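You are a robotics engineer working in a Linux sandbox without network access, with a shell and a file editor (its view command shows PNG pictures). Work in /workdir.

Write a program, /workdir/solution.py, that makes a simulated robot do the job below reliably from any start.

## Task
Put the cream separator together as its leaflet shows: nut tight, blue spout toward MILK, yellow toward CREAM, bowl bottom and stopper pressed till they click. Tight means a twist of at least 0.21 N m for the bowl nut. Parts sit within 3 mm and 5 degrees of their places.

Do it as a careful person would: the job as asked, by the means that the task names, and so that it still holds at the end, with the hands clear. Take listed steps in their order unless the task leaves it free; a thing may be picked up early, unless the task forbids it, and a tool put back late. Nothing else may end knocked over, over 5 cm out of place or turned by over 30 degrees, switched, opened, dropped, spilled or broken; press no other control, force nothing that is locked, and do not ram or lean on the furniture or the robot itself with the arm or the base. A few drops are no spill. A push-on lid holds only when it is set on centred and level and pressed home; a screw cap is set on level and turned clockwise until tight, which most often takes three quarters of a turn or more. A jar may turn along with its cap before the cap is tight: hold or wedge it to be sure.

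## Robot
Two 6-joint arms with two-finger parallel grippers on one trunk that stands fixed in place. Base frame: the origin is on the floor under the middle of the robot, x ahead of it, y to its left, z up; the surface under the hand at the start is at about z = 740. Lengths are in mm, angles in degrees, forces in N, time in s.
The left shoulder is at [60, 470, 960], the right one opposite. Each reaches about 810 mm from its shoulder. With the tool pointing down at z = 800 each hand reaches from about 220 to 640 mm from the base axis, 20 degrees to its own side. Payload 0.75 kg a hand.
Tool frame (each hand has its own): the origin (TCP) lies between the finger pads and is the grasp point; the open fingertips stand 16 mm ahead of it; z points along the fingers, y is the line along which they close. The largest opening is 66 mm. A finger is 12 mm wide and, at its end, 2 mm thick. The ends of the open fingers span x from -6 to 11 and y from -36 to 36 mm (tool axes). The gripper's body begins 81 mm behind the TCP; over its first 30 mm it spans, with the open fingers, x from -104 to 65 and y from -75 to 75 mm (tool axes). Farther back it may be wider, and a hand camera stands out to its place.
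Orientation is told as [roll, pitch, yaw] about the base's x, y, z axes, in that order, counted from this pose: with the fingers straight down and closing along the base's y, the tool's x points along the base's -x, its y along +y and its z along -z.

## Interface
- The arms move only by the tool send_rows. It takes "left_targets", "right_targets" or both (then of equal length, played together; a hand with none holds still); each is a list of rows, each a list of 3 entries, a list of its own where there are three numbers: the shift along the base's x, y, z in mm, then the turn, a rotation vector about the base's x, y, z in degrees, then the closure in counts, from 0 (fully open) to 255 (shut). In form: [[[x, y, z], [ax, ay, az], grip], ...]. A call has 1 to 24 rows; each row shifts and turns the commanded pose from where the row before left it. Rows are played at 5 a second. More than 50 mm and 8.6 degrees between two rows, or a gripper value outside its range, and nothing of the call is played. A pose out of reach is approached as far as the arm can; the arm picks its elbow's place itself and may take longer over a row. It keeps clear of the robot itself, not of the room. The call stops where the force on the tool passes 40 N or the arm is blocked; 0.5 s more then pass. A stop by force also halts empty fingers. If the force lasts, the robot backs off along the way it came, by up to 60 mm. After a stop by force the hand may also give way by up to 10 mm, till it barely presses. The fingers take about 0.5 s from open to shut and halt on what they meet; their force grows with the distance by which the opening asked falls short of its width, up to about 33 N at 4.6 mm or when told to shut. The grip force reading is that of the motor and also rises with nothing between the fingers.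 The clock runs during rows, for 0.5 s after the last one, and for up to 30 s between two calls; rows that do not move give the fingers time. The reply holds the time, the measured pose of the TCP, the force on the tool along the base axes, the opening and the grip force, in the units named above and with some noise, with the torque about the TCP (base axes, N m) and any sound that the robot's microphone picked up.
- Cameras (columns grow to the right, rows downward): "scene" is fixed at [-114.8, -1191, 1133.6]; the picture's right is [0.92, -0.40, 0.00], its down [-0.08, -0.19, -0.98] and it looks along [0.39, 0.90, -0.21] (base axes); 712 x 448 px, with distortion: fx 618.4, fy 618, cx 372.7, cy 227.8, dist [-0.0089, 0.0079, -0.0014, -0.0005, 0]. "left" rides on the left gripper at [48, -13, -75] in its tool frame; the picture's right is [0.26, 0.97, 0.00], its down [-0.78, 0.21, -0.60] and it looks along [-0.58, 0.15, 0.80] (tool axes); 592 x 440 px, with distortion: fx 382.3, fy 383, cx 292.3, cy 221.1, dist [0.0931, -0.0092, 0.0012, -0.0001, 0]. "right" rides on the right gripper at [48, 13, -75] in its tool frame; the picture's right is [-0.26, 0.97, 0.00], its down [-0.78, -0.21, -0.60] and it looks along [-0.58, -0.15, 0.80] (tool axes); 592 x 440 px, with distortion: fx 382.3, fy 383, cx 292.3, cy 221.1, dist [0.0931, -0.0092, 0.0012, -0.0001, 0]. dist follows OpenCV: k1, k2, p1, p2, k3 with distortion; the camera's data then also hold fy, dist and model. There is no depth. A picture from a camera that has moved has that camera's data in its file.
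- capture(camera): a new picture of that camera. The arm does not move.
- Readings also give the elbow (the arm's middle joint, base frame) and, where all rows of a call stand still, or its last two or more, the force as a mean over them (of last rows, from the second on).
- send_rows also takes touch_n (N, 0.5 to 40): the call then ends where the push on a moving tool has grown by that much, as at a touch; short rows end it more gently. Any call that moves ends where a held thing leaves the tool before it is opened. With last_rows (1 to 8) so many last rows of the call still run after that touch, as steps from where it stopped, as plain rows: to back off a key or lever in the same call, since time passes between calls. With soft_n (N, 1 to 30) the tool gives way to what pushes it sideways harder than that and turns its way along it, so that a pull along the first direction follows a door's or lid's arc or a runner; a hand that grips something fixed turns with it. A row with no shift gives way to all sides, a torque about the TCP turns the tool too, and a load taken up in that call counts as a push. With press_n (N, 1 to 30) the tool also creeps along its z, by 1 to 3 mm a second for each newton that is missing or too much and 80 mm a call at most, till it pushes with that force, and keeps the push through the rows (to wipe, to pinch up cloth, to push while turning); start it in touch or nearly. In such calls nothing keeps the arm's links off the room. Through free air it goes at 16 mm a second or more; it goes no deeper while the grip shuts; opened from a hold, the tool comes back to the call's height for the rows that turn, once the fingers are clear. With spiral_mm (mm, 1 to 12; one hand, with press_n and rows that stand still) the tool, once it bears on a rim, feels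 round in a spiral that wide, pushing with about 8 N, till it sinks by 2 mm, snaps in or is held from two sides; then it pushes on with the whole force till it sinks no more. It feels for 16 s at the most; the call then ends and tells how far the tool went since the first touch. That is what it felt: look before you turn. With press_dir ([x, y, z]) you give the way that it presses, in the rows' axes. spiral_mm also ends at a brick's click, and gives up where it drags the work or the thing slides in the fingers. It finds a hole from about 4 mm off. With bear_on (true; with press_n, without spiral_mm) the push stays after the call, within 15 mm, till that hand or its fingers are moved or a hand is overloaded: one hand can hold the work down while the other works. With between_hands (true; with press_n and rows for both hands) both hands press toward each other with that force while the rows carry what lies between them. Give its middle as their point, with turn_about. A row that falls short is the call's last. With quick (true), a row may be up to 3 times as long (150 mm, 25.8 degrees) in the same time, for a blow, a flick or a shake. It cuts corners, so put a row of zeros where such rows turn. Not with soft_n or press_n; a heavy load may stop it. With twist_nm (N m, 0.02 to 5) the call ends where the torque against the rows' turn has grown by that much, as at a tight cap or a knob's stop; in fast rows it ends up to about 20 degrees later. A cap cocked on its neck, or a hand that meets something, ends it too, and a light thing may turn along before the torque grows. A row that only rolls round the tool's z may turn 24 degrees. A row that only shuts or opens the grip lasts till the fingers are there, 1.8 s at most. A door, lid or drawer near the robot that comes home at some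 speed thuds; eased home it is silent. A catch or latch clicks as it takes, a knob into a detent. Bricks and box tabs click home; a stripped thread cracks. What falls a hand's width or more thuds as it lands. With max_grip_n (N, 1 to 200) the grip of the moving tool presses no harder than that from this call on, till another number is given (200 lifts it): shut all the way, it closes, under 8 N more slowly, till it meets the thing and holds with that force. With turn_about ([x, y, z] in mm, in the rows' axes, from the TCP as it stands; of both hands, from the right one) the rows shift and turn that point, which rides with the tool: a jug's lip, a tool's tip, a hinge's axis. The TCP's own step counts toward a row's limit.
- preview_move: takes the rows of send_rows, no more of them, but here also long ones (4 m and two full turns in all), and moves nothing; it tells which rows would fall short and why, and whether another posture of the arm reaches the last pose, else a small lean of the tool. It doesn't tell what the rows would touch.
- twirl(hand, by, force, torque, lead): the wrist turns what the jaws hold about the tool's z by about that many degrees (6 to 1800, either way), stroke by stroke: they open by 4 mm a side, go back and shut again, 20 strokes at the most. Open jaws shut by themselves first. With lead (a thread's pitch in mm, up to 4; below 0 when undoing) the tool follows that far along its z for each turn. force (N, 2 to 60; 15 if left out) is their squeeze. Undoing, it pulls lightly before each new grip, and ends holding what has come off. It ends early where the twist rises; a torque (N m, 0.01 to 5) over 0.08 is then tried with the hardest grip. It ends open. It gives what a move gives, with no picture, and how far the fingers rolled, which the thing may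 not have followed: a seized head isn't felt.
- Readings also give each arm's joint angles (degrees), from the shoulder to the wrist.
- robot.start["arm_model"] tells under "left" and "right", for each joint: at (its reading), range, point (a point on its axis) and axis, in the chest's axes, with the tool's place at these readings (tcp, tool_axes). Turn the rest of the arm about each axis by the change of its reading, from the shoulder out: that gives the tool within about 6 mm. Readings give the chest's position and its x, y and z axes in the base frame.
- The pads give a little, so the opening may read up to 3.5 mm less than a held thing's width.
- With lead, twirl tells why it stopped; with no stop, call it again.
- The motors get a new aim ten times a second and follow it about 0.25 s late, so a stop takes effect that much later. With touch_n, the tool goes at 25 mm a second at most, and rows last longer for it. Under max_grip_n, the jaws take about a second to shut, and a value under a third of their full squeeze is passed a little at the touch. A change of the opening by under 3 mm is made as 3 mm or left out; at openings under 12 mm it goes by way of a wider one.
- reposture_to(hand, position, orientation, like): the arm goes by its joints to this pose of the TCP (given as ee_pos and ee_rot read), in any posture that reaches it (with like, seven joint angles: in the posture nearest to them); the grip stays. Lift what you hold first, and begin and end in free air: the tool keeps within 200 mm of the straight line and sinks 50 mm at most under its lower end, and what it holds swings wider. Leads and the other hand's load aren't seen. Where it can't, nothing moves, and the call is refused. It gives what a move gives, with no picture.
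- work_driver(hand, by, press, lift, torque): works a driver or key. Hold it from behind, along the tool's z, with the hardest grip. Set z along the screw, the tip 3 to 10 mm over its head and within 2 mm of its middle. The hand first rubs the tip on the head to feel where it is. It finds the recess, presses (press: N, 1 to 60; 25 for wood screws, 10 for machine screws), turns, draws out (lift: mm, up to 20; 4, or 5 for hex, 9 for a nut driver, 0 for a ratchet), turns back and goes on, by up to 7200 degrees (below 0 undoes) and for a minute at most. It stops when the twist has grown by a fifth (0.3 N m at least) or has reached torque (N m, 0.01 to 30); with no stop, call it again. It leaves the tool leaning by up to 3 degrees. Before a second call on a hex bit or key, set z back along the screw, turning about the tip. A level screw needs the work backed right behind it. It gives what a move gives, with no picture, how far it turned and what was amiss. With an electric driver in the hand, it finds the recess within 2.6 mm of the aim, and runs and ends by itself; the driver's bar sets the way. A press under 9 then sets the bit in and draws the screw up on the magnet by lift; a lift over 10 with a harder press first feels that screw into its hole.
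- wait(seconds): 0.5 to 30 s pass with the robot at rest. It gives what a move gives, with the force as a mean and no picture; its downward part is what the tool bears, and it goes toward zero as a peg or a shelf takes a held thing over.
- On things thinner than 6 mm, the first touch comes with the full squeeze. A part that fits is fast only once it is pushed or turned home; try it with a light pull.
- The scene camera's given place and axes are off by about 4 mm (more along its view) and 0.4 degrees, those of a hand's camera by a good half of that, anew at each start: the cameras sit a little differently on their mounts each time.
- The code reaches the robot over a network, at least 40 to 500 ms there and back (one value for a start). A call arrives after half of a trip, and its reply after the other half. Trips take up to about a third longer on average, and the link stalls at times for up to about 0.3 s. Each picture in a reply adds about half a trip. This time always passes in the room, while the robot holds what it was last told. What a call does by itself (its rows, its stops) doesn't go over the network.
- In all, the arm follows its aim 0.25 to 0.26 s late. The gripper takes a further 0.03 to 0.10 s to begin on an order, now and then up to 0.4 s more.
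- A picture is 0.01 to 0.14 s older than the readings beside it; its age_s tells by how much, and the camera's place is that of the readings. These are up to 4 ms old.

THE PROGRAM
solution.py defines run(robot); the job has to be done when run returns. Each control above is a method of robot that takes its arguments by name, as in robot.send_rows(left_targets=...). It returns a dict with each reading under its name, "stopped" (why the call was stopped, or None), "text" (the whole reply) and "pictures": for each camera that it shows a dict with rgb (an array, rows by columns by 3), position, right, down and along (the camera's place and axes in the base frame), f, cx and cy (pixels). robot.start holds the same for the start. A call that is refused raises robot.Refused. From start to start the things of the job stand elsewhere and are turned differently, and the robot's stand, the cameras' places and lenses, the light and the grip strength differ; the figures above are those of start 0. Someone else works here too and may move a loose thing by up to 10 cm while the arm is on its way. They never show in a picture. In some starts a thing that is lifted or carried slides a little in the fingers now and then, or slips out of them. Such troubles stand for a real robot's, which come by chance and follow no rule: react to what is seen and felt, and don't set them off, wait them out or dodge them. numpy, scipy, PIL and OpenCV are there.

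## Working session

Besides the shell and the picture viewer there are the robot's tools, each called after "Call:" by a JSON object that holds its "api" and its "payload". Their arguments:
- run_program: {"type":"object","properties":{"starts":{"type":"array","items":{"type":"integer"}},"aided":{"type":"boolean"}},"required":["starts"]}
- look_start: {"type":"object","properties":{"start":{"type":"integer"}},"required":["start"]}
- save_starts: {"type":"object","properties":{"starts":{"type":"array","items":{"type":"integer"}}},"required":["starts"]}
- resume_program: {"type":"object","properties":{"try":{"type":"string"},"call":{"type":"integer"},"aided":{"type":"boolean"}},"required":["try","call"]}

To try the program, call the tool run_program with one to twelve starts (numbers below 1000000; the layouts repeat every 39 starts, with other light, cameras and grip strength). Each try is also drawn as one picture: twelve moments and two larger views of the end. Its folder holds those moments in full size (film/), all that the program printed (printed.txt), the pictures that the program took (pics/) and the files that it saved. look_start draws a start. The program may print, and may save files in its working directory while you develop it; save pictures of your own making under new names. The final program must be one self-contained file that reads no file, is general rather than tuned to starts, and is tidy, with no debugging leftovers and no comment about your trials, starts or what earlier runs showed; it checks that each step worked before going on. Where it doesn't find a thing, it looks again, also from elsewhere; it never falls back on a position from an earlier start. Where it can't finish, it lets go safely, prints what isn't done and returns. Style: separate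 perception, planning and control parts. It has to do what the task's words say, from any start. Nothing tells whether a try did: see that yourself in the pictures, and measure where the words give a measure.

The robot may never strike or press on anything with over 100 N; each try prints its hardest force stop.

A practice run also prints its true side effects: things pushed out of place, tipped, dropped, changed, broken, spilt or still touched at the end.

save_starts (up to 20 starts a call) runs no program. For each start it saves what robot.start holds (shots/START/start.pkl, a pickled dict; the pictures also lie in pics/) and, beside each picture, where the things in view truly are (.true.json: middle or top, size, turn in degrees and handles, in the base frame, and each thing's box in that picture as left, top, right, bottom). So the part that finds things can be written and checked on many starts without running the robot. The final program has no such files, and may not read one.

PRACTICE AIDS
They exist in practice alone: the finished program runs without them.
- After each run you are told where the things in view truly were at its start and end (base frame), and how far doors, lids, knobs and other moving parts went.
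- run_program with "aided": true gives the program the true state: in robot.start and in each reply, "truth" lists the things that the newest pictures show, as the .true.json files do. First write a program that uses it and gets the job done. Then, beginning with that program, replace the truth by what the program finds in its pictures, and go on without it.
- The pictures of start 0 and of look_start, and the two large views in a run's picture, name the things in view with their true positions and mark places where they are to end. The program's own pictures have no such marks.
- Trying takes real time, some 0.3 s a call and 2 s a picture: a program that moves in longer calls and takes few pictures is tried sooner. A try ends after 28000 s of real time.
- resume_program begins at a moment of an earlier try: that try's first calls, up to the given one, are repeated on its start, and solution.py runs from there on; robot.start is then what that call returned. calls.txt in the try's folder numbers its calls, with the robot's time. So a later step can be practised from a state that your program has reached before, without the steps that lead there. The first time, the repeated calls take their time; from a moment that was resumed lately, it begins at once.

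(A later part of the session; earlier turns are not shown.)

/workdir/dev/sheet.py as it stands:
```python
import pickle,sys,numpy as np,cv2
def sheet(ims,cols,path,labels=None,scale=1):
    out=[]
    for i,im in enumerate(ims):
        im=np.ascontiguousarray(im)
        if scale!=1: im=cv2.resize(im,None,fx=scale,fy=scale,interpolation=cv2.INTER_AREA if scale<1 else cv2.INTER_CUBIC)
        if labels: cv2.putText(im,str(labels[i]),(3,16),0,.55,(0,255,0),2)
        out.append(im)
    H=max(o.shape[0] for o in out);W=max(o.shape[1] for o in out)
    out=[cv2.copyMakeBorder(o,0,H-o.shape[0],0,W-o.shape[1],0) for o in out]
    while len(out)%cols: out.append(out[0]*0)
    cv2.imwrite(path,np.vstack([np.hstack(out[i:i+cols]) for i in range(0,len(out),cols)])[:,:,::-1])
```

```bash
cd /workdir
for s in 3 25 34; do echo == $s; grep -E "nip|turned|stroke|TROUBLE" runs/025_start$s/notes.txt | head -70 | cut -c1-200; done
```

```text
== 3
[436] stroke side=right sweep=180.00 tilt=0.00
[443] turned twist=0.05 snug=False f=[6.6 6.3 1.3] z=156.40
[450] turned twist=0.05 snug=False f=[ 4.3  4.4 -2.2] z=155.71
[457] turned twist=0.00 snug=False f=[4.7 5.3 1.1] z=155.03
[464] turned twist=0.06 snug=False f=[ 0.6  1.6 -2.7] z=154.20
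[472] turned twist=0.04 snug=False f=[5.8 4.9 0.2] z=153.44
[479] turned twist=0.03 snug=False f=[6.1 6.8 0.3] z=152.52
[486] turned twist=-0.00 snug=False f=[4.5 6.8 2.2] z=151.65
[493] turned twist=0.06 snug=False f=[ 3.6  5.3 -0.1] z=150.73
[501] turned twist=0.03 snug=False f=[6.7 7.5 0.4] z=149.65
[508] turned twist=0.01 snug=False f=[4.7 5.9 0.2] z=148.81
[516] turned twist=0.04 snug=False f=[ 2.4  3.  -0.4] z=147.96
[523] turned twist=-0.29 snug=True f=[-1.8 -2.2 -0.2] z=147.19
[539] nip twists=[0.12 0.1  0.26 0.3 ] qslack=[ 0.1   0.9  -0.7   0.18  0.27  2.23]
[553] nip twists=[0.13 0.07 0.21 0.32] qslack=[-0.03  0.68 -0.4   0.05  0.31  2.45]
[567] nip twists=[0.15 0.04 0.2  0.33] qslack=[-0.04  0.78 -0.53  0.12 -0.14  2.71]
[582] nip twists=[0.16 0.04 0.19 0.27] qslack=[-0.13  0.81 -0.57  0.11  0.34  2.15]
[597] nip twists=[0.15 0.01 0.2  0.3 ] qslack=[-0.01 -0.67  0.32  0.07 -0.16  2.17]
[612] nip twists=[0.19 0.1  0.15 0.28] qslack=[-0.1   0.76 -0.44  0.04  0.21  2.33]
[626] nip twists=[0.16 0.15 0.1  0.22] qslack=[ 0.11  0.6  -0.26 -0.15 -0.27  2.35]
[641] nip twists=[0.15 0.12 0.03 0.19] qslack=[-0.07  0.81 -0.53  0.07  0.22  1.85]
[655] nip twists=[0.21 0.19 0.05 0.16] qslack=[-0.25 -0.7   0.38 -0.01 -0.22  1.56]
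[669] nip twists=[0.21 0.19 0.04 0.2 ] qslack=[-0.14  0.65 -0.28 -0.06 -0.09  1.93]
[685] nip twists=[0.2  0.19 0.11 0.12] qslack=[ 0.09  0.78 -0.5  -0.24  0.34  1.56]
[699] nip twists=[0.2  0.14 0.05 0.16] qslack=[-0.02  0.74 -0.39 -0.04  0.06  1.52]
[714] nip twists=[0.24 0.21 0.14 0.05] qslack=[-0.02  0.69 -0.41 -0.12  0.17  1.01]
[729] nip twists=[0.23 0.19 0.12 0.1 ] qslack=[-0.03  0.73 -0.38 -0.15  0.09  1.17]
[732] TROUBLE why=the nut doesn't get tight
[740] stroke side=right sweep=180.00 tilt=0.00
[747] turned twist=-0.25 snug=True f=[-1.3  0.4 -1.6] z=147.07
[763] nip twists=[0.13 0.14 0.31 0.34] qslack=[-0.2   0.77 -0.5   0.1   0.39  2.53]
[777] nip twists=[0.15 0.03 0.21 0.29] qslack=[-0.16  0.77 -0.52  0.4  -0.17  2.21]
[794] nip twists=[0.19 0.09 0.18 0.26] qslack=[ 0.01  0.67 -0.32 -0.03  0.15  2.21]
[809] nip twists=[0.13 0.06 0.13 0.28] qslack=[-0.18  0.78 -0.51  0.27  0.3   2.03]
[823] nip twists=[0.19 0.14 0.11 0.23] qslack=[-0.27  0.73 -0.4   0.16  0.19  1.98]
[837] nip twists=[0.22 0.16 0.08 0.24] qslack=[-0.32  0.52 -0.03  0.24 -0.27  2.09]
[852] nip twists=[0.21 0.13 0.06 0.2 ] qslack=[-0.28  0.65 -0.33  0.28  0.05  1.9 ]
[866] nip twists=[0.25 0.16 0.03 0.13] qslack=[-0.26  0.59 -0.17  0.26 -0.17  1.49]
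[881] nip twists=[0.17 0.15 0.05 0.22] qslack=[ 0.06  0.67 -0.31 -0.04  0.03  1.97]
[897] nip twists=[0.23 0.18 0.08 0.16] qslack=[-0.24  0.79 -0.47  0.09  0.17  1.81]
[912] nip twists=[0.21 0.13 0.08 0.1 ] qslack=[-0.17  0.7  -0.35  0.2  -0.09  1.16]
[920] turned twist=-0.29 snug=True f=[-0.1  0.3  0.8] z=147.17
[935] nip twists=[0.13 0.1  0.26 0.33] qslack=[-0.18  0.59 -0.17  0.13 -0.12  2.41]
[949] nip twists=[0.16 0.   0.21 0.32] qslack=[-0.26  0.55 -0.08  0.1  -0.17  2.43]
[964] nip twists=[0.16 0.06 0.23 0.28] qslack=[-0.37  0.71 -0.5  -0.15  0.51  2.55]
[978] nip twists=[0.22 0.15 0.07 0.24] qslack=[-0.49  0.77 -0.5  -0.04  0.4   1.87]
[995] nip twists=[ 0.17 -0.04  0.16  0.26] qslack=[-0.19  0.45  0.1   0.19 -0.41  2.23]
[1009] nip twists=[0.2  0.12 0.06 0.23] qslack=[-0.32  0.47  0.03 -0.07 -0.23  2.01]
[1024] nip twists=[0.19 0.19 0.   0.23] qslack=[-0.44  0.85 -0.63  0.13  0.52  1.57]
[1038] nip twists=[0.22 0.13 0.08 0.17] qslack=[-0.32  0.58 -0.1   0.15 -0.18  1.51]
[1053] nip twists=[0.24 0.15 0.11 0.11] qslack=[-0.19  0.69 -0.3   0.08  0.06  1.17]
[1069] nip twists=[0.17 0.1  0.01 0.17] qslack=[-0.11  0.61 -0.2   0.37 -0.67  1.77]
[1083] nip twists=[0.18 0.2  0.16 0.11] qslack=[-0.08  0.65 -0.3   0.28 -0.36  0.99]
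[1098] nip twists=[0.2  0.21 0.16 0.06] qslack=[ 0.05  0.56 -0.1   0.07 -0.12  1.03]
[1112] nip twists=[0.23 0.2  0.12 0.08] qslack=[-0.15  0.63 -0.24  0.16 -0.24  1.12]
[1115] TROUBLE why=the nut doesn't get tight
[1123] stroke side=right sweep=180.00 tilt=0.00
[1130] turned twist=-0.27 snug=True f=[-1.  -0.1  6.6] z=147.07
[1145] nip twists=[0.07 0.25 0.31 0.3 ] qslack=[-0.01  0.6  -0.17  0.32 -0.57  2.3 ]
[1160] nip twists=[ 0.12 -0.01  0.2   0.28] qslack=[-0.18  0.67 -0.3  -0.09  0.02  2.51]
[1175] nip twists=[0.13 0.04 0.23 0.29] qslack=[-0.19  0.75 -0.45  0.37 -0.19  2.33]
[1191] nip twists=[0.17 0.08 0.13 0.28] qslack=[-0.37  0.63 -0.22  0.39 -0.04  2.1 ]
[1205] nip twists=[0.17 0.06 0.17 0.31] qslack=[-0.17  0.53  0.01  0.17 -0.36  2.33]
[1220] nip twists=[0.17 0.05 0.14 0.3 ] qslack=[-0.02  0.82 -0.58  0.18  0.37  2.32]
[1234] nip twists=[0.16 0.08 0.1  0.26] qslack=[-0.26  0.47  0.07  0.1  -0.34  1.94]
[1250] nip twists=[0.2  0.13 0.06 0.21] qslack=[ 0.02  0.67 -0.32  0.25  0.05  2.2 ]
[1264] nip twists=[0.2  0.15 0.03 0.22] qslack=[-0.15  0.8  -0.53  0.09  0.34  1.54]
[1278] nip twists=[0.21 0.14 0.05 0.17] qslack=[-0.33  0.82 -0.56  0.05  0.36  1.52]
[1292] nip twists=[0.2  0.16 0.04 0.21] qslack=[-0.35 -0.83  0.61  0.06 -0.49  1.7 ]
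[1306] nip twists=[0.2  0.15 0.06 0.11] qslack=[-0.3   0.65 -0.28 -0.01 -0.02  1.23]
== 25
[60] TROUBLE why=the part isn't where it was
[431] stroke side=right sweep=180.00 tilt=0.00
[439] turned twist=0.04 snug=False f=[ 5.1  4.1 -0.5] z=156.73
[446] turned twist=0.03 snug=False f=[5.3 4.1 0.2] z=156.03
[453] turned twist=0.00 snug=False f=[4.9 1.5 0.3] z=155.20
[461] turned twist=0.05 snug=False f=[5.1 3.6 0. ] z=154.40
[469] turned twist=0.06 snug=False f=[5.3 2.8 0.4] z=153.71
[477] turned twist=0.06 snug=False f=[ 4.1  2.  -0.3] z=152.83
[485] turned twist=0.01 snug=False f=[2.4 1.4 0.7] z=151.87
[495] turned twist=0.00 snug=False f=[ 4.   1.9 -2.2] z=151.00
[502] turned twist=0.03 snug=False f=[7.5 3.7 1.3] z=150.10
[511] turned twist=0.02 snug=False f=[6.8 3.5 1.7] z=149.28
[519] turned twist=0.08 snug=False f=[3.8 1.8 0.6] z=148.22
[526] turned twist=-0.26 snug=True f=[1.9 1.  0.1] z=147.42
[541] nip twists=[0.28 0.29 0.29 0.33] qslack=[-0.   -0.8   0.5   0.27 -0.41  2.64]
[556] nip twists=[0.05 0.22 0.31 0.32] qslack=[-0.18  0.8  -0.52  0.12 -0.42  2.38]
[570] nip twists=[0.08 0.02 0.2  0.34] qslack=[-0.13  0.76 -0.44  0.17 -0.4   2.45]
[585] nip twists=[0.09 0.02 0.18 0.31] qslack=[-0.19  0.83 -0.54  0.21 -0.19  2.52]
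[599] nip twists=[0.1  0.04 0.14 0.3 ] qslack=[ 0.01 -0.75  0.41 -0.   -0.28  2.31]
[615] nip twists=[0.11 0.06 0.15 0.29] qslack=[-0.2   0.65 -0.21  0.26 -0.61  2.25]
[633] nip twists=[0.11 0.06 0.08 0.17] qslack=[-0.12  0.87 -0.62  0.3  -0.28  1.98]
[641] turned twist=-0.31 snug=True f=[1.1 1.8 4.1] z=147.03
[656] nip twists=[0.13 0.09 0.03 0.18] qslack=[-0.07  0.51 -0.28  0.   -0.15  1.58]
[670] nip twists=[ 0.19  0.17 -0.09  0.11] qslack=[ 0.06  0.65 -0.3   0.09 -0.19  1.3 ]
[684] nip twists=[0.18 0.13 0.03 0.19] qslack=[ 0.31  0.7  -0.35 -0.07 -0.81  1.34]
[698] nip twists=[0.16 0.16 0.1  0.13] qslack=[ 0.05  0.49  0.05 -0.1  -0.31  1.34]
[712] nip twists=[0.19 0.12 0.09 0.08] qslack=[ 0.08  0.83 -0.59 -0.11  0.06  0.61]
[727] nip twists=[0.15 0.16 0.11 0.06] qslack=[ 0.2   0.65 -0.18  0.07 -0.16  0.35]
[730] TROUBLE why=the nut doesn't get tight
[738] stroke side=right sweep=180.00 tilt=0.00
[745] turned twist=-0.33 snug=True f=[-1.9 -0.6  3.6] z=147.03
[759] nip twists=[0.01 0.18 0.28 0.32] qslack=[ 0.09  0.74 -0.4   0.25 -0.4   2.67]
[774] nip twists=[0.05 0.05 0.22 0.31] qslack=[ 0.19  0.74 -0.39  0.07 -0.9   2.74]
[790] nip twists=[0.06 0.02 0.17 0.3 ] qslack=[-0.09  0.64 -0.22 -0.02 -0.21  2.59]
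[797] turned twist=-0.32 snug=True f=[0.3 0.8 1.9] z=147.03
[811] nip twists=[0.12 0.11 0.06 0.28] qslack=[-0.03  0.87 -0.56  0.06  0.3   1.5 ]
[819] turned twist=-0.33 snug=True f=[-0.6 -1.4  1.2] z=147.03
[837] nip twists=[0.09 0.06 0.24 0.35] qslack=[-0.11  0.79 -0.46  0.07 -0.46  2.58]
[851] nip twists=[0.12 0.06 0.15 0.27] qslack=[ 0.1   0.77 -0.4   0.29 -0.2   2.4 ]
[866] nip twists=[0.11 0.1  0.16 0.31] qslack=[-0.08  0.77 -0.43  0.1   0.44  2.58]
[883] nip twists=[0.1  0.04 0.23 0.31] qslack=[ 0.33 -0.58  0.08  0.14 -0.12  2.51]
[897] nip twists=[0.11 0.03 0.21 0.32] qslack=[ 0.12  0.73 -0.38  0.25  0.02  2.28]
[911] nip twists=[0.14 0.06 0.03 0.2 ] qslack=[-0.01  0.69 -0.43  0.05 -0.38  2.16]
[918] turned twist=-0.27 snug=True f=[2.1 2.6 2.7] z=147.03
[933] nip twists=[0.1  0.01 0.16 0.27] qslack=[ 0.27  0.8  -0.4  -0.09 -0.85  2.39]
[948] nip twists=[0.13 0.14 0.01 0.23] qslack=[ 0.07  0.82 -0.5  -0.07 -0.25  1.87]
[963] nip twists=[0.16 0.07 0.08 0.2 ] qslack=[ 0.13  0.78 -0.49 -0.21 -0.53  2.09]
[970] turned twist=-0.30 snug=True f=[2.2 1.  5.1] z=147.03
[985] nip twists=[0.13 0.09 0.09 0.22] qslack=[-0.1   0.93 -0.65  0.02  0.32  1.92]
[992] turned twist=-0.23 snug=True f=[ 2.2  1.5 -0.2] z=147.03
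[1008] nip twists=[0.13 0.07 0.01 0.2 ] qslack=[-0.06  0.71 -0.45  0.13  0.24  1.73]
[1015] turned twist=-0.35 snug=True f=[-0.1  1.4  2.2] z=147.03
[1030] nip twists=[0.11 0.06 0.12 0.18] qslack=[ 0.07  0.86 -0.58 -0.07  0.37  2.32]
[1039] turned twist=-0.33 snug=True f=[-0.1  0.3  0.6] z=147.03
[1054] nip twists=[0.15 0.15 0.03 0.19] qslack=[-0.13  0.64 -0.2   0.11 -0.03  1.11]
[1068] nip twists=[0.21 0.14 0.07 0.12] qslack=[ 0.04  0.73 -0.45 -0.04 -0.38  0.9 ]
[1071] TROUBLE why=the nut doesn't get tight
[1079] stroke side=right sweep=180.00 tilt=0.00
[1087] turned twist=-0.38 snug=True f=[0.4 1.4 5.1] z=147.04
[1105] nip twists=[0.05 0.24 0.32 0.32] qslack=[ 0.05  0.73 -0.49  0.1   0.31  2.57]
[1120] nip twists=[0.06 0.06 0.22 0.3 ] qslack=[ 0.1   0.65 -0.21  0.17 -0.29  2.6 ]
[1136] nip twists=[0.06 0.07 0.24 0.34] qslack=[ 0.03 -0.66  0.24  0.22 -0.28  2.64]
[1151] nip twists=[0.13 0.02 0.16 0.31] qslack=[ 0.23  0.67 -0.27  0.13 -0.51  2.29]
[1165] nip twists=[ 0.06 -0.02  0.18  0.28] qslack=[ 0.29  0.79 -0.54  0.32 -0.43  2.37]
[1173] turned twist=-0.31 snug=True f=[-0.5  0.2  3.4] z=147.04
[1191] nip twists=[0.1  0.23 0.27 0.32] qslack=[ 0.08  0.81 -0.52 -0.16 -0.34  2.72]
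[1205] nip twists=[0.06 0.11 0.23 0.36] qslack=[-0.01 -0.67  0.24  0.04 -0.09  2.82]
[1219] nip twists=[0.07 0.06 0.27 0.31] qslack=[-0.11  0.56 -0.1   0.08 -0.93  2.29]
[1234] nip twists=[0.05 0.07 0.16 0.26] qslack=[-0.08  0.8  -0.56  0.05  0.37  2.45]
[1241] turned twist=-0.26 snug=True f=[1.1 2.9 3.9] z=147.04
== 34
[407] TROUBLE why=the part isn't where it was
[417] TROUBLE why=the part isn't where it was
[427] TROUBLE why=the part isn't where it was
[468] stroke side=right sweep=180.00 tilt=0.00
[475] turned twist=0.05 snug=False f=[ 0.5  1.1 -4.7] z=156.27
[482] turned twist=0.05 snug=False f=[4.2 2.5 0.9] z=155.61
[490] turned twist=0.04 snug=False f=[ 6.4  4.6 -0.9] z=154.96
[498] turned twist=0.03 snug=False f=[5.4 3.8 0.6] z=154.11
[506] turned twist=0.06 snug=False f=[1.9 1.1 0. ] z=153.52
[514] turned twist=0.04 snug=False f=[ 1.1  1.8 -0.3] z=152.54
[522] turned twist=0.03 snug=False f=[ 2.8  1.6 -0.4] z=151.67
[531] turned twist=0.07 snug=False f=[5.3 4.3 0.2] z=150.61
[538] turned twist=0.04 snug=False f=[3.6 2.4 0.2] z=149.88
[546] turned twist=0.00 snug=False f=[ 7.1  4.3 -0.2] z=149.01
[554] turned twist=0.07 snug=False f=[2.3 1.4 0.2] z=148.07
[561] turned twist=-0.20 snug=True f=[-1.8 -1.1 -0.3] z=147.23
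[578] nip twists=[0.29 0.29 0.3  0.31] qslack=[-0.25  0.82 -0.46 -0.13 -0.27  2.31]
[593] nip twists=[0.03 0.23 0.29 0.34] qslack=[ 0.01 -0.77  0.41 -0.04 -0.5   2.85]
[609] nip twists=[0.09 0.09 0.25 0.33] qslack=[ 0.08  0.72 -0.38 -0.08 -0.55  2.72]
[626] nip twists=[0.2  0.11 0.17 0.29] qslack=[-0.05  0.86 -0.62 -0.21  0.05  2.75]
[643] nip twists=[0.18 0.06 0.23 0.36] qslack=[ 0.18  0.81 -0.16 -0.05 -0.37  2.79]
[657] nip twists=[0.11 0.1  0.13 0.32] qslack=[ 0.2  -0.82  0.51  0.01 -0.52  2.61]
[671] nip twists=[0.18 0.14 0.08 0.3 ] qslack=[-0.02  0.73 -0.33  0.01  0.2   2.32]
[685] nip twists=[0.21 0.12 0.12 0.28] qslack=[-0.12  0.72 -0.31  0.07 -0.4   2.02]
[699] nip twists=[0.14 0.2  0.04 0.24] qslack=[-0.2   0.55 -0.05 -0.1  -0.25  2.03]
[713] nip twists=[0.16 0.2  0.06 0.24] qslack=[-0.07 -0.74  0.36 -0.15 -0.2   2.44]
[727] nip twists=[0.19 0.17 0.08 0.21] qslack=[ 0.05  0.85 -0.49  0.   -0.19  1.79]
[743] nip twists=[0.16 0.16 0.05 0.19] qslack=[ 0.15 -0.72  0.35 -0.   -0.41  2.16]
[758] nip twists=[0.2  0.15 0.1  0.25] qslack=[-0.15  0.71 -0.36  0.02 -0.32  1.75]
[772] nip twists=[0.18 0.15 0.06 0.22] qslack=[ 0.44  0.61 -0.41  0.06 -0.99  1.81]
[775] TROUBLE why=the nut doesn't get tight
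[783] stroke side=right sweep=180.00 tilt=0.00
[790] turned twist=-0.37 snug=True f=[-2.3 -0.5 -2.8] z=147.02
[806] nip twists=[0.1  0.08 0.29 0.38] qslack=[ 0.16  0.59 -0.15  0.16 -0.3   2.7 ]
[821] nip twists=[0.13 0.08 0.31 0.34] qslack=[ 0.34  0.69 -0.28  0.43 -0.13  2.77]
[836] nip twists=[0.19 0.03 0.25 0.26] qslack=[ 0.4   0.65 -0.2   0.23 -0.57  2.7 ]
[851] nip twists=[0.14 0.04 0.17 0.31] qslack=[ 0.44  0.63 -0.37  0.32 -0.1   2.36]
[866] nip twists=[0.23 0.19 0.11 0.22] qslack=[-0.08  0.6  -0.14  0.1  -0.06  2.2 ]
[881] nip twists=[0.22 0.16 0.14 0.25] qslack=[-0.03  0.7  -0.32 -0.   -0.29  2.15]
[896] nip twists=[0.19 0.11 0.14 0.29] qslack=[ 0.42  0.72 -0.43  0.12 -0.62  2.4 ]
[911] nip twists=[0.2  0.17 0.07 0.21] qslack=[ 0.28  0.88 -0.7   0.07 -0.39  1.71]
[926] nip twists=[0.19 0.17 0.04 0.19] qslack=[ 0.26  0.82 -0.53 -0.03 -0.1   1.92]
[944] nip twists=[0.22 0.19 0.17 0.13] qslack=[ 0.13  0.77 -0.41 -0.03  0.24  1.22]
[959] nip twists=[0.24 0.2  0.13 0.08] qslack=[ 0.08  0.79 -0.45 -0.17  0.32  1.12]
[974] nip twists=[0.2  0.18 0.12 0.1 ] qslack=[ 0.21  0.71 -0.37 -0.03 -0.64  0.89]
[988] nip twists=[0.2  0.17 0.04 0.24] qslack=[ 0.14  0.67 -0.37  0.18 -0.87  1.58]
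[1003] nip twists=[0.25 0.21 0.16 0.05] qslack=[ 0.01  0.63 -0.21  0.14  0.03  0.83]
[1017] nip twists=[0.29 0.21 0.21 0.1 ] qslack=[ 0.01  0.75 -0.34 -0.02 -0.15  1.35]
[1031] nip twists=[0.22 0.2  0.17 0.08] qslack=[ 0.15  0.75 -0.39  0.19 -0.38  1.2 ]
[1047] nip twists=[0.25 0.24 0.11 0.12] qslack=[ 0.08  0.76 -0.41  0.19 -0.6   1.58]
[1062] nip twists=[0.27 0.21 0.19 0.16] qslack=[ 0.41  0.71 -0.34  0.35 -0.7   1.13]
[1077] nip twists=[0.28 0.3  0.24 0.16] qslack=[ 0.06  0.45  0.17  0.06 -0.37  1.56]
[1092] nip twists=[0.32 0.28 0.23 0.25] qslack=[ 0.13 -0.68  0.25  0.09 -0.07  2.06]
[1106] nip twists=[0.3  0.28 0.26 0.25] qslack=[ 0.22  0.63 -0.35  0.27 -0.58  2.04]
[1121] nip twists=[0.28 0.35 0.27 0.29] qslack=[ 0.19  0.84 -0.59  0.24  0.09  2.5 ]
[1136] nip twists=[0.38 0.36 0.32 0.29] qslack=[-0.11  0.7  -0.32  0.18  0.12  2.2 ]
[1151] nip twists=[0.25 0.25 0.29 0.23] qslack=[ 0.24  0.79 -0.49  0.25 -0.62  2.15]
[1169] nip twists=[0.36 0.33 0.26 0.27] qslack=[ 0.09  0.81 -0.56  0.17 -0.43  2.34]
[1172] TROUBLE why=the nut doesn't get tight
[1180] stroke side=right sweep=180.00 tilt=0.00
[1187] turned twist=-0.28 snug=True f=[-2.6 -0.8  0.3] z=147.02
[1202] nip twists=[0.37 0.32 0.33 0.28] qslack=[ 0.19  0.7  -0.32  0.14  0.02  2.28]
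[1217] nip twists=[0.37 0.34 0.33 0.29] qslack=[-0.06  0.69 -0.41  0.39 -0.67  2.44]
[1231] nip twists=[0.42 0.38 0.36 0.36] qslack=[-0.05  0.84 -0.57  0.39 -0.59  2.77]
[1247] nip twists=[0.45 0.46 0.39 0.37] qslack=[-0.1   0.76 -0.43  0.43 -0.94  2.99]
[1328] TROUBLE why=the right arm: stopped in row 5 (right hand): the held thing left the tool; the commanded pose is now the measured one
[1427] TROUBLE why=the part stands askew in its seat
```

```bash
cd /workdir && grep -n "====\|checkpoint" runs/025_start22/notes.txt | grep checkpoint | cut -c1-100; awk '/==== rubber/,/search/' runs/025_start1/notes.txt | cut -c1-230 | head -70
```

```text
3:[24] checkpoint step0 call=24 t=121.40
26:[60] checkpoint step1 call=60 t=183.08
51:[135] checkpoint step2 call=135 t=266.56
72:[168] checkpoint step3 call=168 t=315.88
101:[223] checkpoint step4 call=223 t=387.45
130:[279] checkpoint step5 call=279 t=465.87
157:[338] checkpoint step6 call=338 t=563.95
178:[373] checkpoint step7 call=373 t=630.72
241:[554] checkpoint step8 call=554 t=1182.44
275:[614] checkpoint step9 call=614 t=1272.89
297:[647] checkpoint step10 call=647 t=1312.05
313:[676] checkpoint step11 call=676 t=1350.44
332:[706] checkpoint step12 call=706 t=1386.90
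368:[767] checkpoint step13 call=767 t=1495.85
[87] ==== rubber ring 
[87] plan direct=2.61 relay=False side=left tilt=15.00
[90] before grip there=True fresh=True s=0.72 share=0.53 off=[ 0.05 -0.09  0.13 -0.01 -0.04 -0.  ] votes=0.00
[93] before grip there=True fresh=True s=0.69 share=0.38 off=[ 0.08 -0.08  0.06 -0.08  0.02 -0.  ] votes=0.00
[96] at grip miss=[ 0.1   0.23 -0.2   0.23  0.11  0.36]
[97] closed miss=[ 0.12 -0.58 -0.18  0.02 -0.06 -0.08] opening=3.00 width=5.10 f=[-1.6  2.1  2.4]
[99] held scores=[0.62 0.59] moved=[ 0.43 -1.01  0.13 -0.12  0.8   0.  ]
[101] held scores=[0.7  0.66] moved=[ 0.35 -0.01 -2.8   0.52 -0.12 -0.  ]
[102] down z=168.00 miss=[ 0.85  1.02 -2.07  0.42  0.29  0.21] f=[ 4.6 -7.   0.4]
[103] down z=141.00 miss=[ 0.09  1.38 -0.28  0.15 -0.01  0.33] f=[ 5.3 -7.3 -0.2]
[104] down z=119.00 miss=[-0.22 -0.01  1.15  0.08  0.1  -0.08] f=[ 0.6 -0.7  1.6]
[105] down z=97.00 miss=[ 0.11 -0.16  0.95 -0.01  0.12 -0.07] f=[ 1.4 -0.2  1.2]
[106] held scores=[0.58 0.55] moved=[ 0.11 -0.01 -0.07 -0.01 -0.14  0.  ]
[107] entry miss=[-0.44  0.39  0.31  0.   -0.05 -0.01] f=[0.2 0.2 1.1]
[115] seated support=0.60 share=0.35 off=[-1.02 -0.57  7.19  1.93 -1.05  0.  ]
[118] seated support=0.57 share=0.77 off=[ 0.08 -0.1   5.24  1.45 -2.58  0.  ]
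[125] push F=5 z=79.16 f=[-0.1  2.5  1.6]
[126] push F=9 z=67.09 f=[2.  1.8 2.4]
[138] push F=5 z=83.25 f=[0.8 1.3 0.4]
[139] push F=9 z=77.85 f=[ 1.1  2.5 10.5]
[149] push F=5 z=83.12 f=[1.7 0.6 0.4]
[150] push F=9 z=75.74 f=[-0.1 -1.4  2.6]
[155] seated support=0.26 share=0.37 off=[ 0.96 -0.88  6.02 -2.11  2.2   0.  ]
[157] seated support=0.31 share=0.52 off=[ 0.99 -1.1   0.71 -3.18 -1.39  0.  ]
[159] seated support=0.28 share=0.62 off=[-0.74  0.12  1.76 -0.27  0.12  0.  ]
[159] TROUBLE why=the part doesn't show in its seat
[161] seated support=0.22 share=0.53 off=[-1.04  0.22  0.31  0.87 -1.99  0.  ]
[163] seated support=0.20 share=0.71 off=[ 0.79 -0.79  4.39 -2.53 -1.44  0.  ]
[165] seated support=0.26 share=0.81 off=[ 1.99  1.69  5.16  0.77  0.74 -0.  ]
[165] search missing=['ring'] spot=[480.  30. 745.]
```

```bash
cd /workdir && cat dev/lib.py dev/ns.py dev/ed.py dev/tr.py dev/e13.py
```

```text
import sys,glob,pickle,json,time
sys.path.insert(0,'/workdir/dev')
from sheet import sheet
from prof import NAMES, objects
for f in sorted(glob.glob('/workdir/src/*.py')):
    exec(compile(open(f).read(),f,'exec'))
np.set_printoptions(precision=2,suppress=True,linewidth=220)
def truth(s):
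    T={}
    for f in glob.glob(f'/workdir/shots/{s%39}/pics/*.true.json'):
        for t in json.load(open(f))['things']: T[(t['name'],tuple(t['centre']))]=t
    return list(T.values())
def read_pose(st,h):
    return pose(st[h+'_ee_pos'],Rotation.from_euler('xyz',st[h+'_ee_rot'],degrees=True).as_matrix())@pointing_down()
def load(path):
    L=pickle.load(open(path,'rb')); st=L['start']; cams={}
    for h in HANDS:
        cams[h]=Camera(ArmModel(st['arm_model'][h],np.array(st['chest position'])),st['pictures'][h],read_pose(st,h))
    P=[Picture.read(cams[e['cam']],e['pic'],e['state'][e['cam']+'_opening']) for e in L['log'] if 'pic' in e]
    return L,cams,P
def draw(p,items,s=1,mask=False):
    im=p.rgb.astype(np.uint8)
    if mask: im=im.copy(); im[p.usable==0,2]=120
    im=cv2.resize(im,None,fx=s,fy=s,interpolation=cv2.INTER_CUBIC)
    for it in items:
        shape,at=it[:2]; col=it[2] if len(it)>2 else (0,255,255)
        X,_,_=p.contour(shape,at,4,())
        for u,v in (p.pixels(apply(at,X))+.5)*s-.5: cv2.circle(im,(int(round(u)),int(round(v))),1 if s>2 else 0,col,-1)
    return im[::-1,::-1]
exec(compile(open('/workdir/dev/harness.py').read(),'harness','exec'))
def note(what,draw=None,**k): print(what,k)
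def calls(run):
    f=open(glob.glob(f'/workdir/runs/{run}*')[0]+'/calls.pkl','rb'); out=[]
    while True:
        try: out.append(pickle.load(f))
        except EOFError: return out
def pics(run,w,a=0,b=10**9):
    return {n:Picture.read(w.cameras[x['camera']],k['pic'],k['state'][x['camera']+'_opening']) for n,c,x,k in calls(run) if c=='capture' and a<=n<=b}
def ck(run,name): return restore(glob.glob(f'/workdir/runs/{run}*')[0]+f'/ck_{name}.pkl')
import sys,glob,cv2,os
from sheet import sheet
d=glob.glob(f'/workdir/runs/{sys.argv[1]}*')[0]; fs=[]
for a in sys.argv[2:]: fs+=sorted(glob.glob(f'{d}/n{int(a):04d}*.jpg')) if a.isdigit() else sorted(glob.glob(f'{d}/n*{a}*.jpg'))
n=len(fs); sheet([cv2.imread(f)[:,:,::-1] for f in fs],min(n,3 if n<10 else 4),'/workdir/pics/ns.png',[os.path.basename(f)[1:-4] for f in fs],1 if n<7 else .8 if n<10 else .65)
def sub(f,a,b):
    import glob; f=glob.glob(f'/workdir/src/{f}*')[0]
    s=open(f).read(); assert s.count(a)==1,(f,a,s.count(a)); open(f,'w').write(s.replace(a,b))
def between(f,a,b,new):
    import glob; f=glob.glob(f'/workdir/src/{f}*')[0]
    s=open(f).read(); assert s.count(a)==1,(f,a,s.count(a)); i=s.index(a); j=s.index(b,i) if b else len(s); open(f,'w').write(s[:i]+new+s[j:])
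from lib import *
run,ckn,side,a,b=sys.argv[1:6]; w=ck(*ckn.split(':')); m=w.cameras[side].model
for n,c,x,k in calls(run):
    if int(a)<=n<=int(b) and c!='capture':
        q=m.read_joints(read_pose(k,side)); h=m.hand_pose(q)
        rows=x.get(side+'_targets',[]); 
        print(n,h[:3,3]-w.base.place,to_rotvec(h@inverse(H))/DEG if 'H' in globals() else '','q',q/DEG,'F',k[side+'_ft_force'],k[side+'_opening'],'cmd',np.sum([r[0] for r in rows],axis=0) if rows else '')
        if 'H' not in globals(): H=h


def run(robot): go_on(robot,'019',8)
```

```bash
cd /workdir && export OMP_NUM_THREADS=1 && python dev/ns.py 025_start1/ 106 115 118 155 157 163; ls runs/025_start1/n01[0-6]*
```

```text
runs/025_start1/n0101_held.jpg
runs/025_start1/n0106_held.jpg
runs/025_start1/n0115_seated.jpg
runs/025_start1/n0118_seated.jpg
runs/025_start1/n0155_seated.jpg
runs/025_start1/n0157_seated.jpg
runs/025_start1/n0159_seated.jpg
runs/025_start1/n0161_seated.jpg
runs/025_start1/n0163_seated.jpg
runs/025_start1/n0165_seated.jpg
runs/025_start1/n0168_searched.jpgTraceback (most recent call last):
  File "/workdir/dev/ns.py", line 5, in <module>
    n=len(fs); sheet([cv2.imread(f)[:,:,::-1] for f in fs],min(n,3 if n<10 else 4),'/workdir/pics/ns.png',[os.path.basename(f)[1:-4] for f in fs],1 if n<7 else .8 if n<10 else .65)
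               ~~~~~^^^^^^^^^^^^^^^^^^^^^^^^^^^^^^^^^^^^^^^^^^^^^^^^^^^^^^^^^^^^^^^^^^^^^^^^^^^^^^^^^^^^^^^^^^^^^^^^^^^^^^^^^^^^^^^^^^^^^^^^^^^^^^^^^^^^^^^^^^^^^^^^^^^^^^^^^^^^^^^^
  File "/workdir/dev/sheet.py", line 9, in sheet
    H=max(o.shape[0] for o in out);W=max(o.shape[1] for o in out)
ValueError: max() iterable argument is empty
```

View /workdir/pics/ns.png

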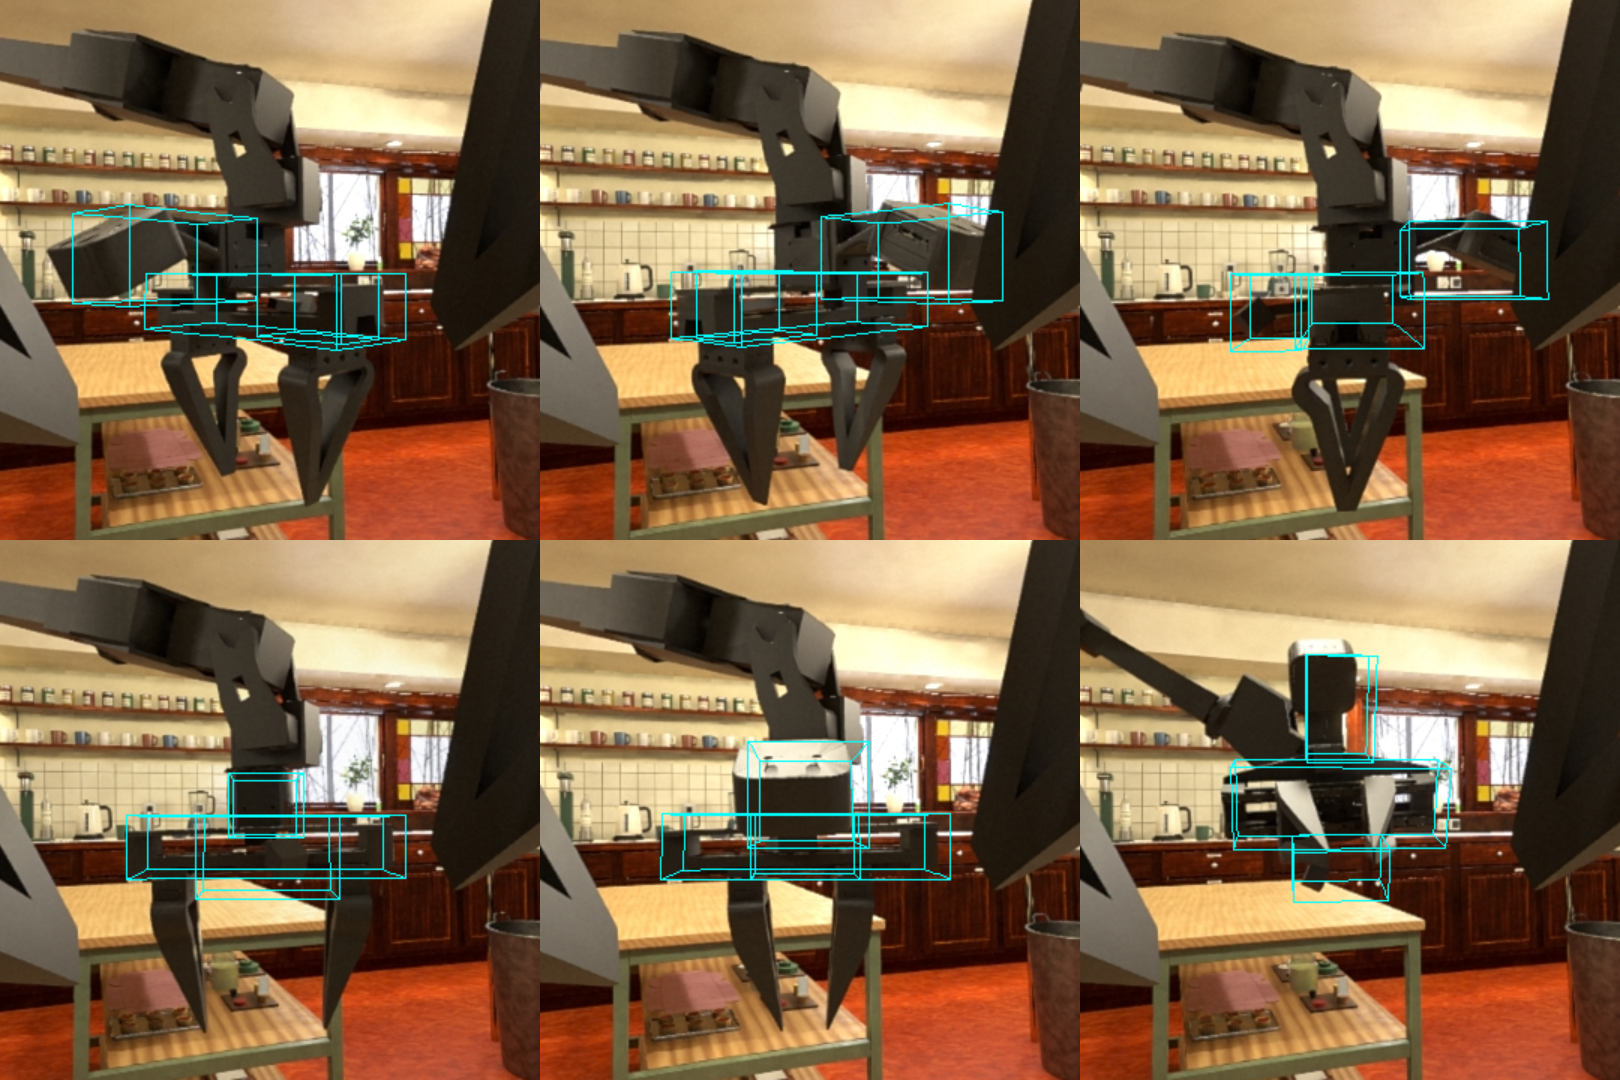

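```bash
cd /workdir && export OMP_NUM_THREADS=1 && sed -i "s#glob.glob(f'/workdir/runs/{sys.argv\[1\]}\*')\[0\]#sorted(glob.glob(f'/workdir/runs/{sys.argv[1]}*'))[0]#" dev/ns.py && sed -i "s#glob.glob(f'/workdir/runs/{run}\*')\[0\]#sorted(glob.glob(f'/workdir/runs/{run}*'))[0]#g" dev/lib.py dev/harness.py && python dev/ns.py 025_start1 106 115 118 155 157 163
```

```text
(no output)
```

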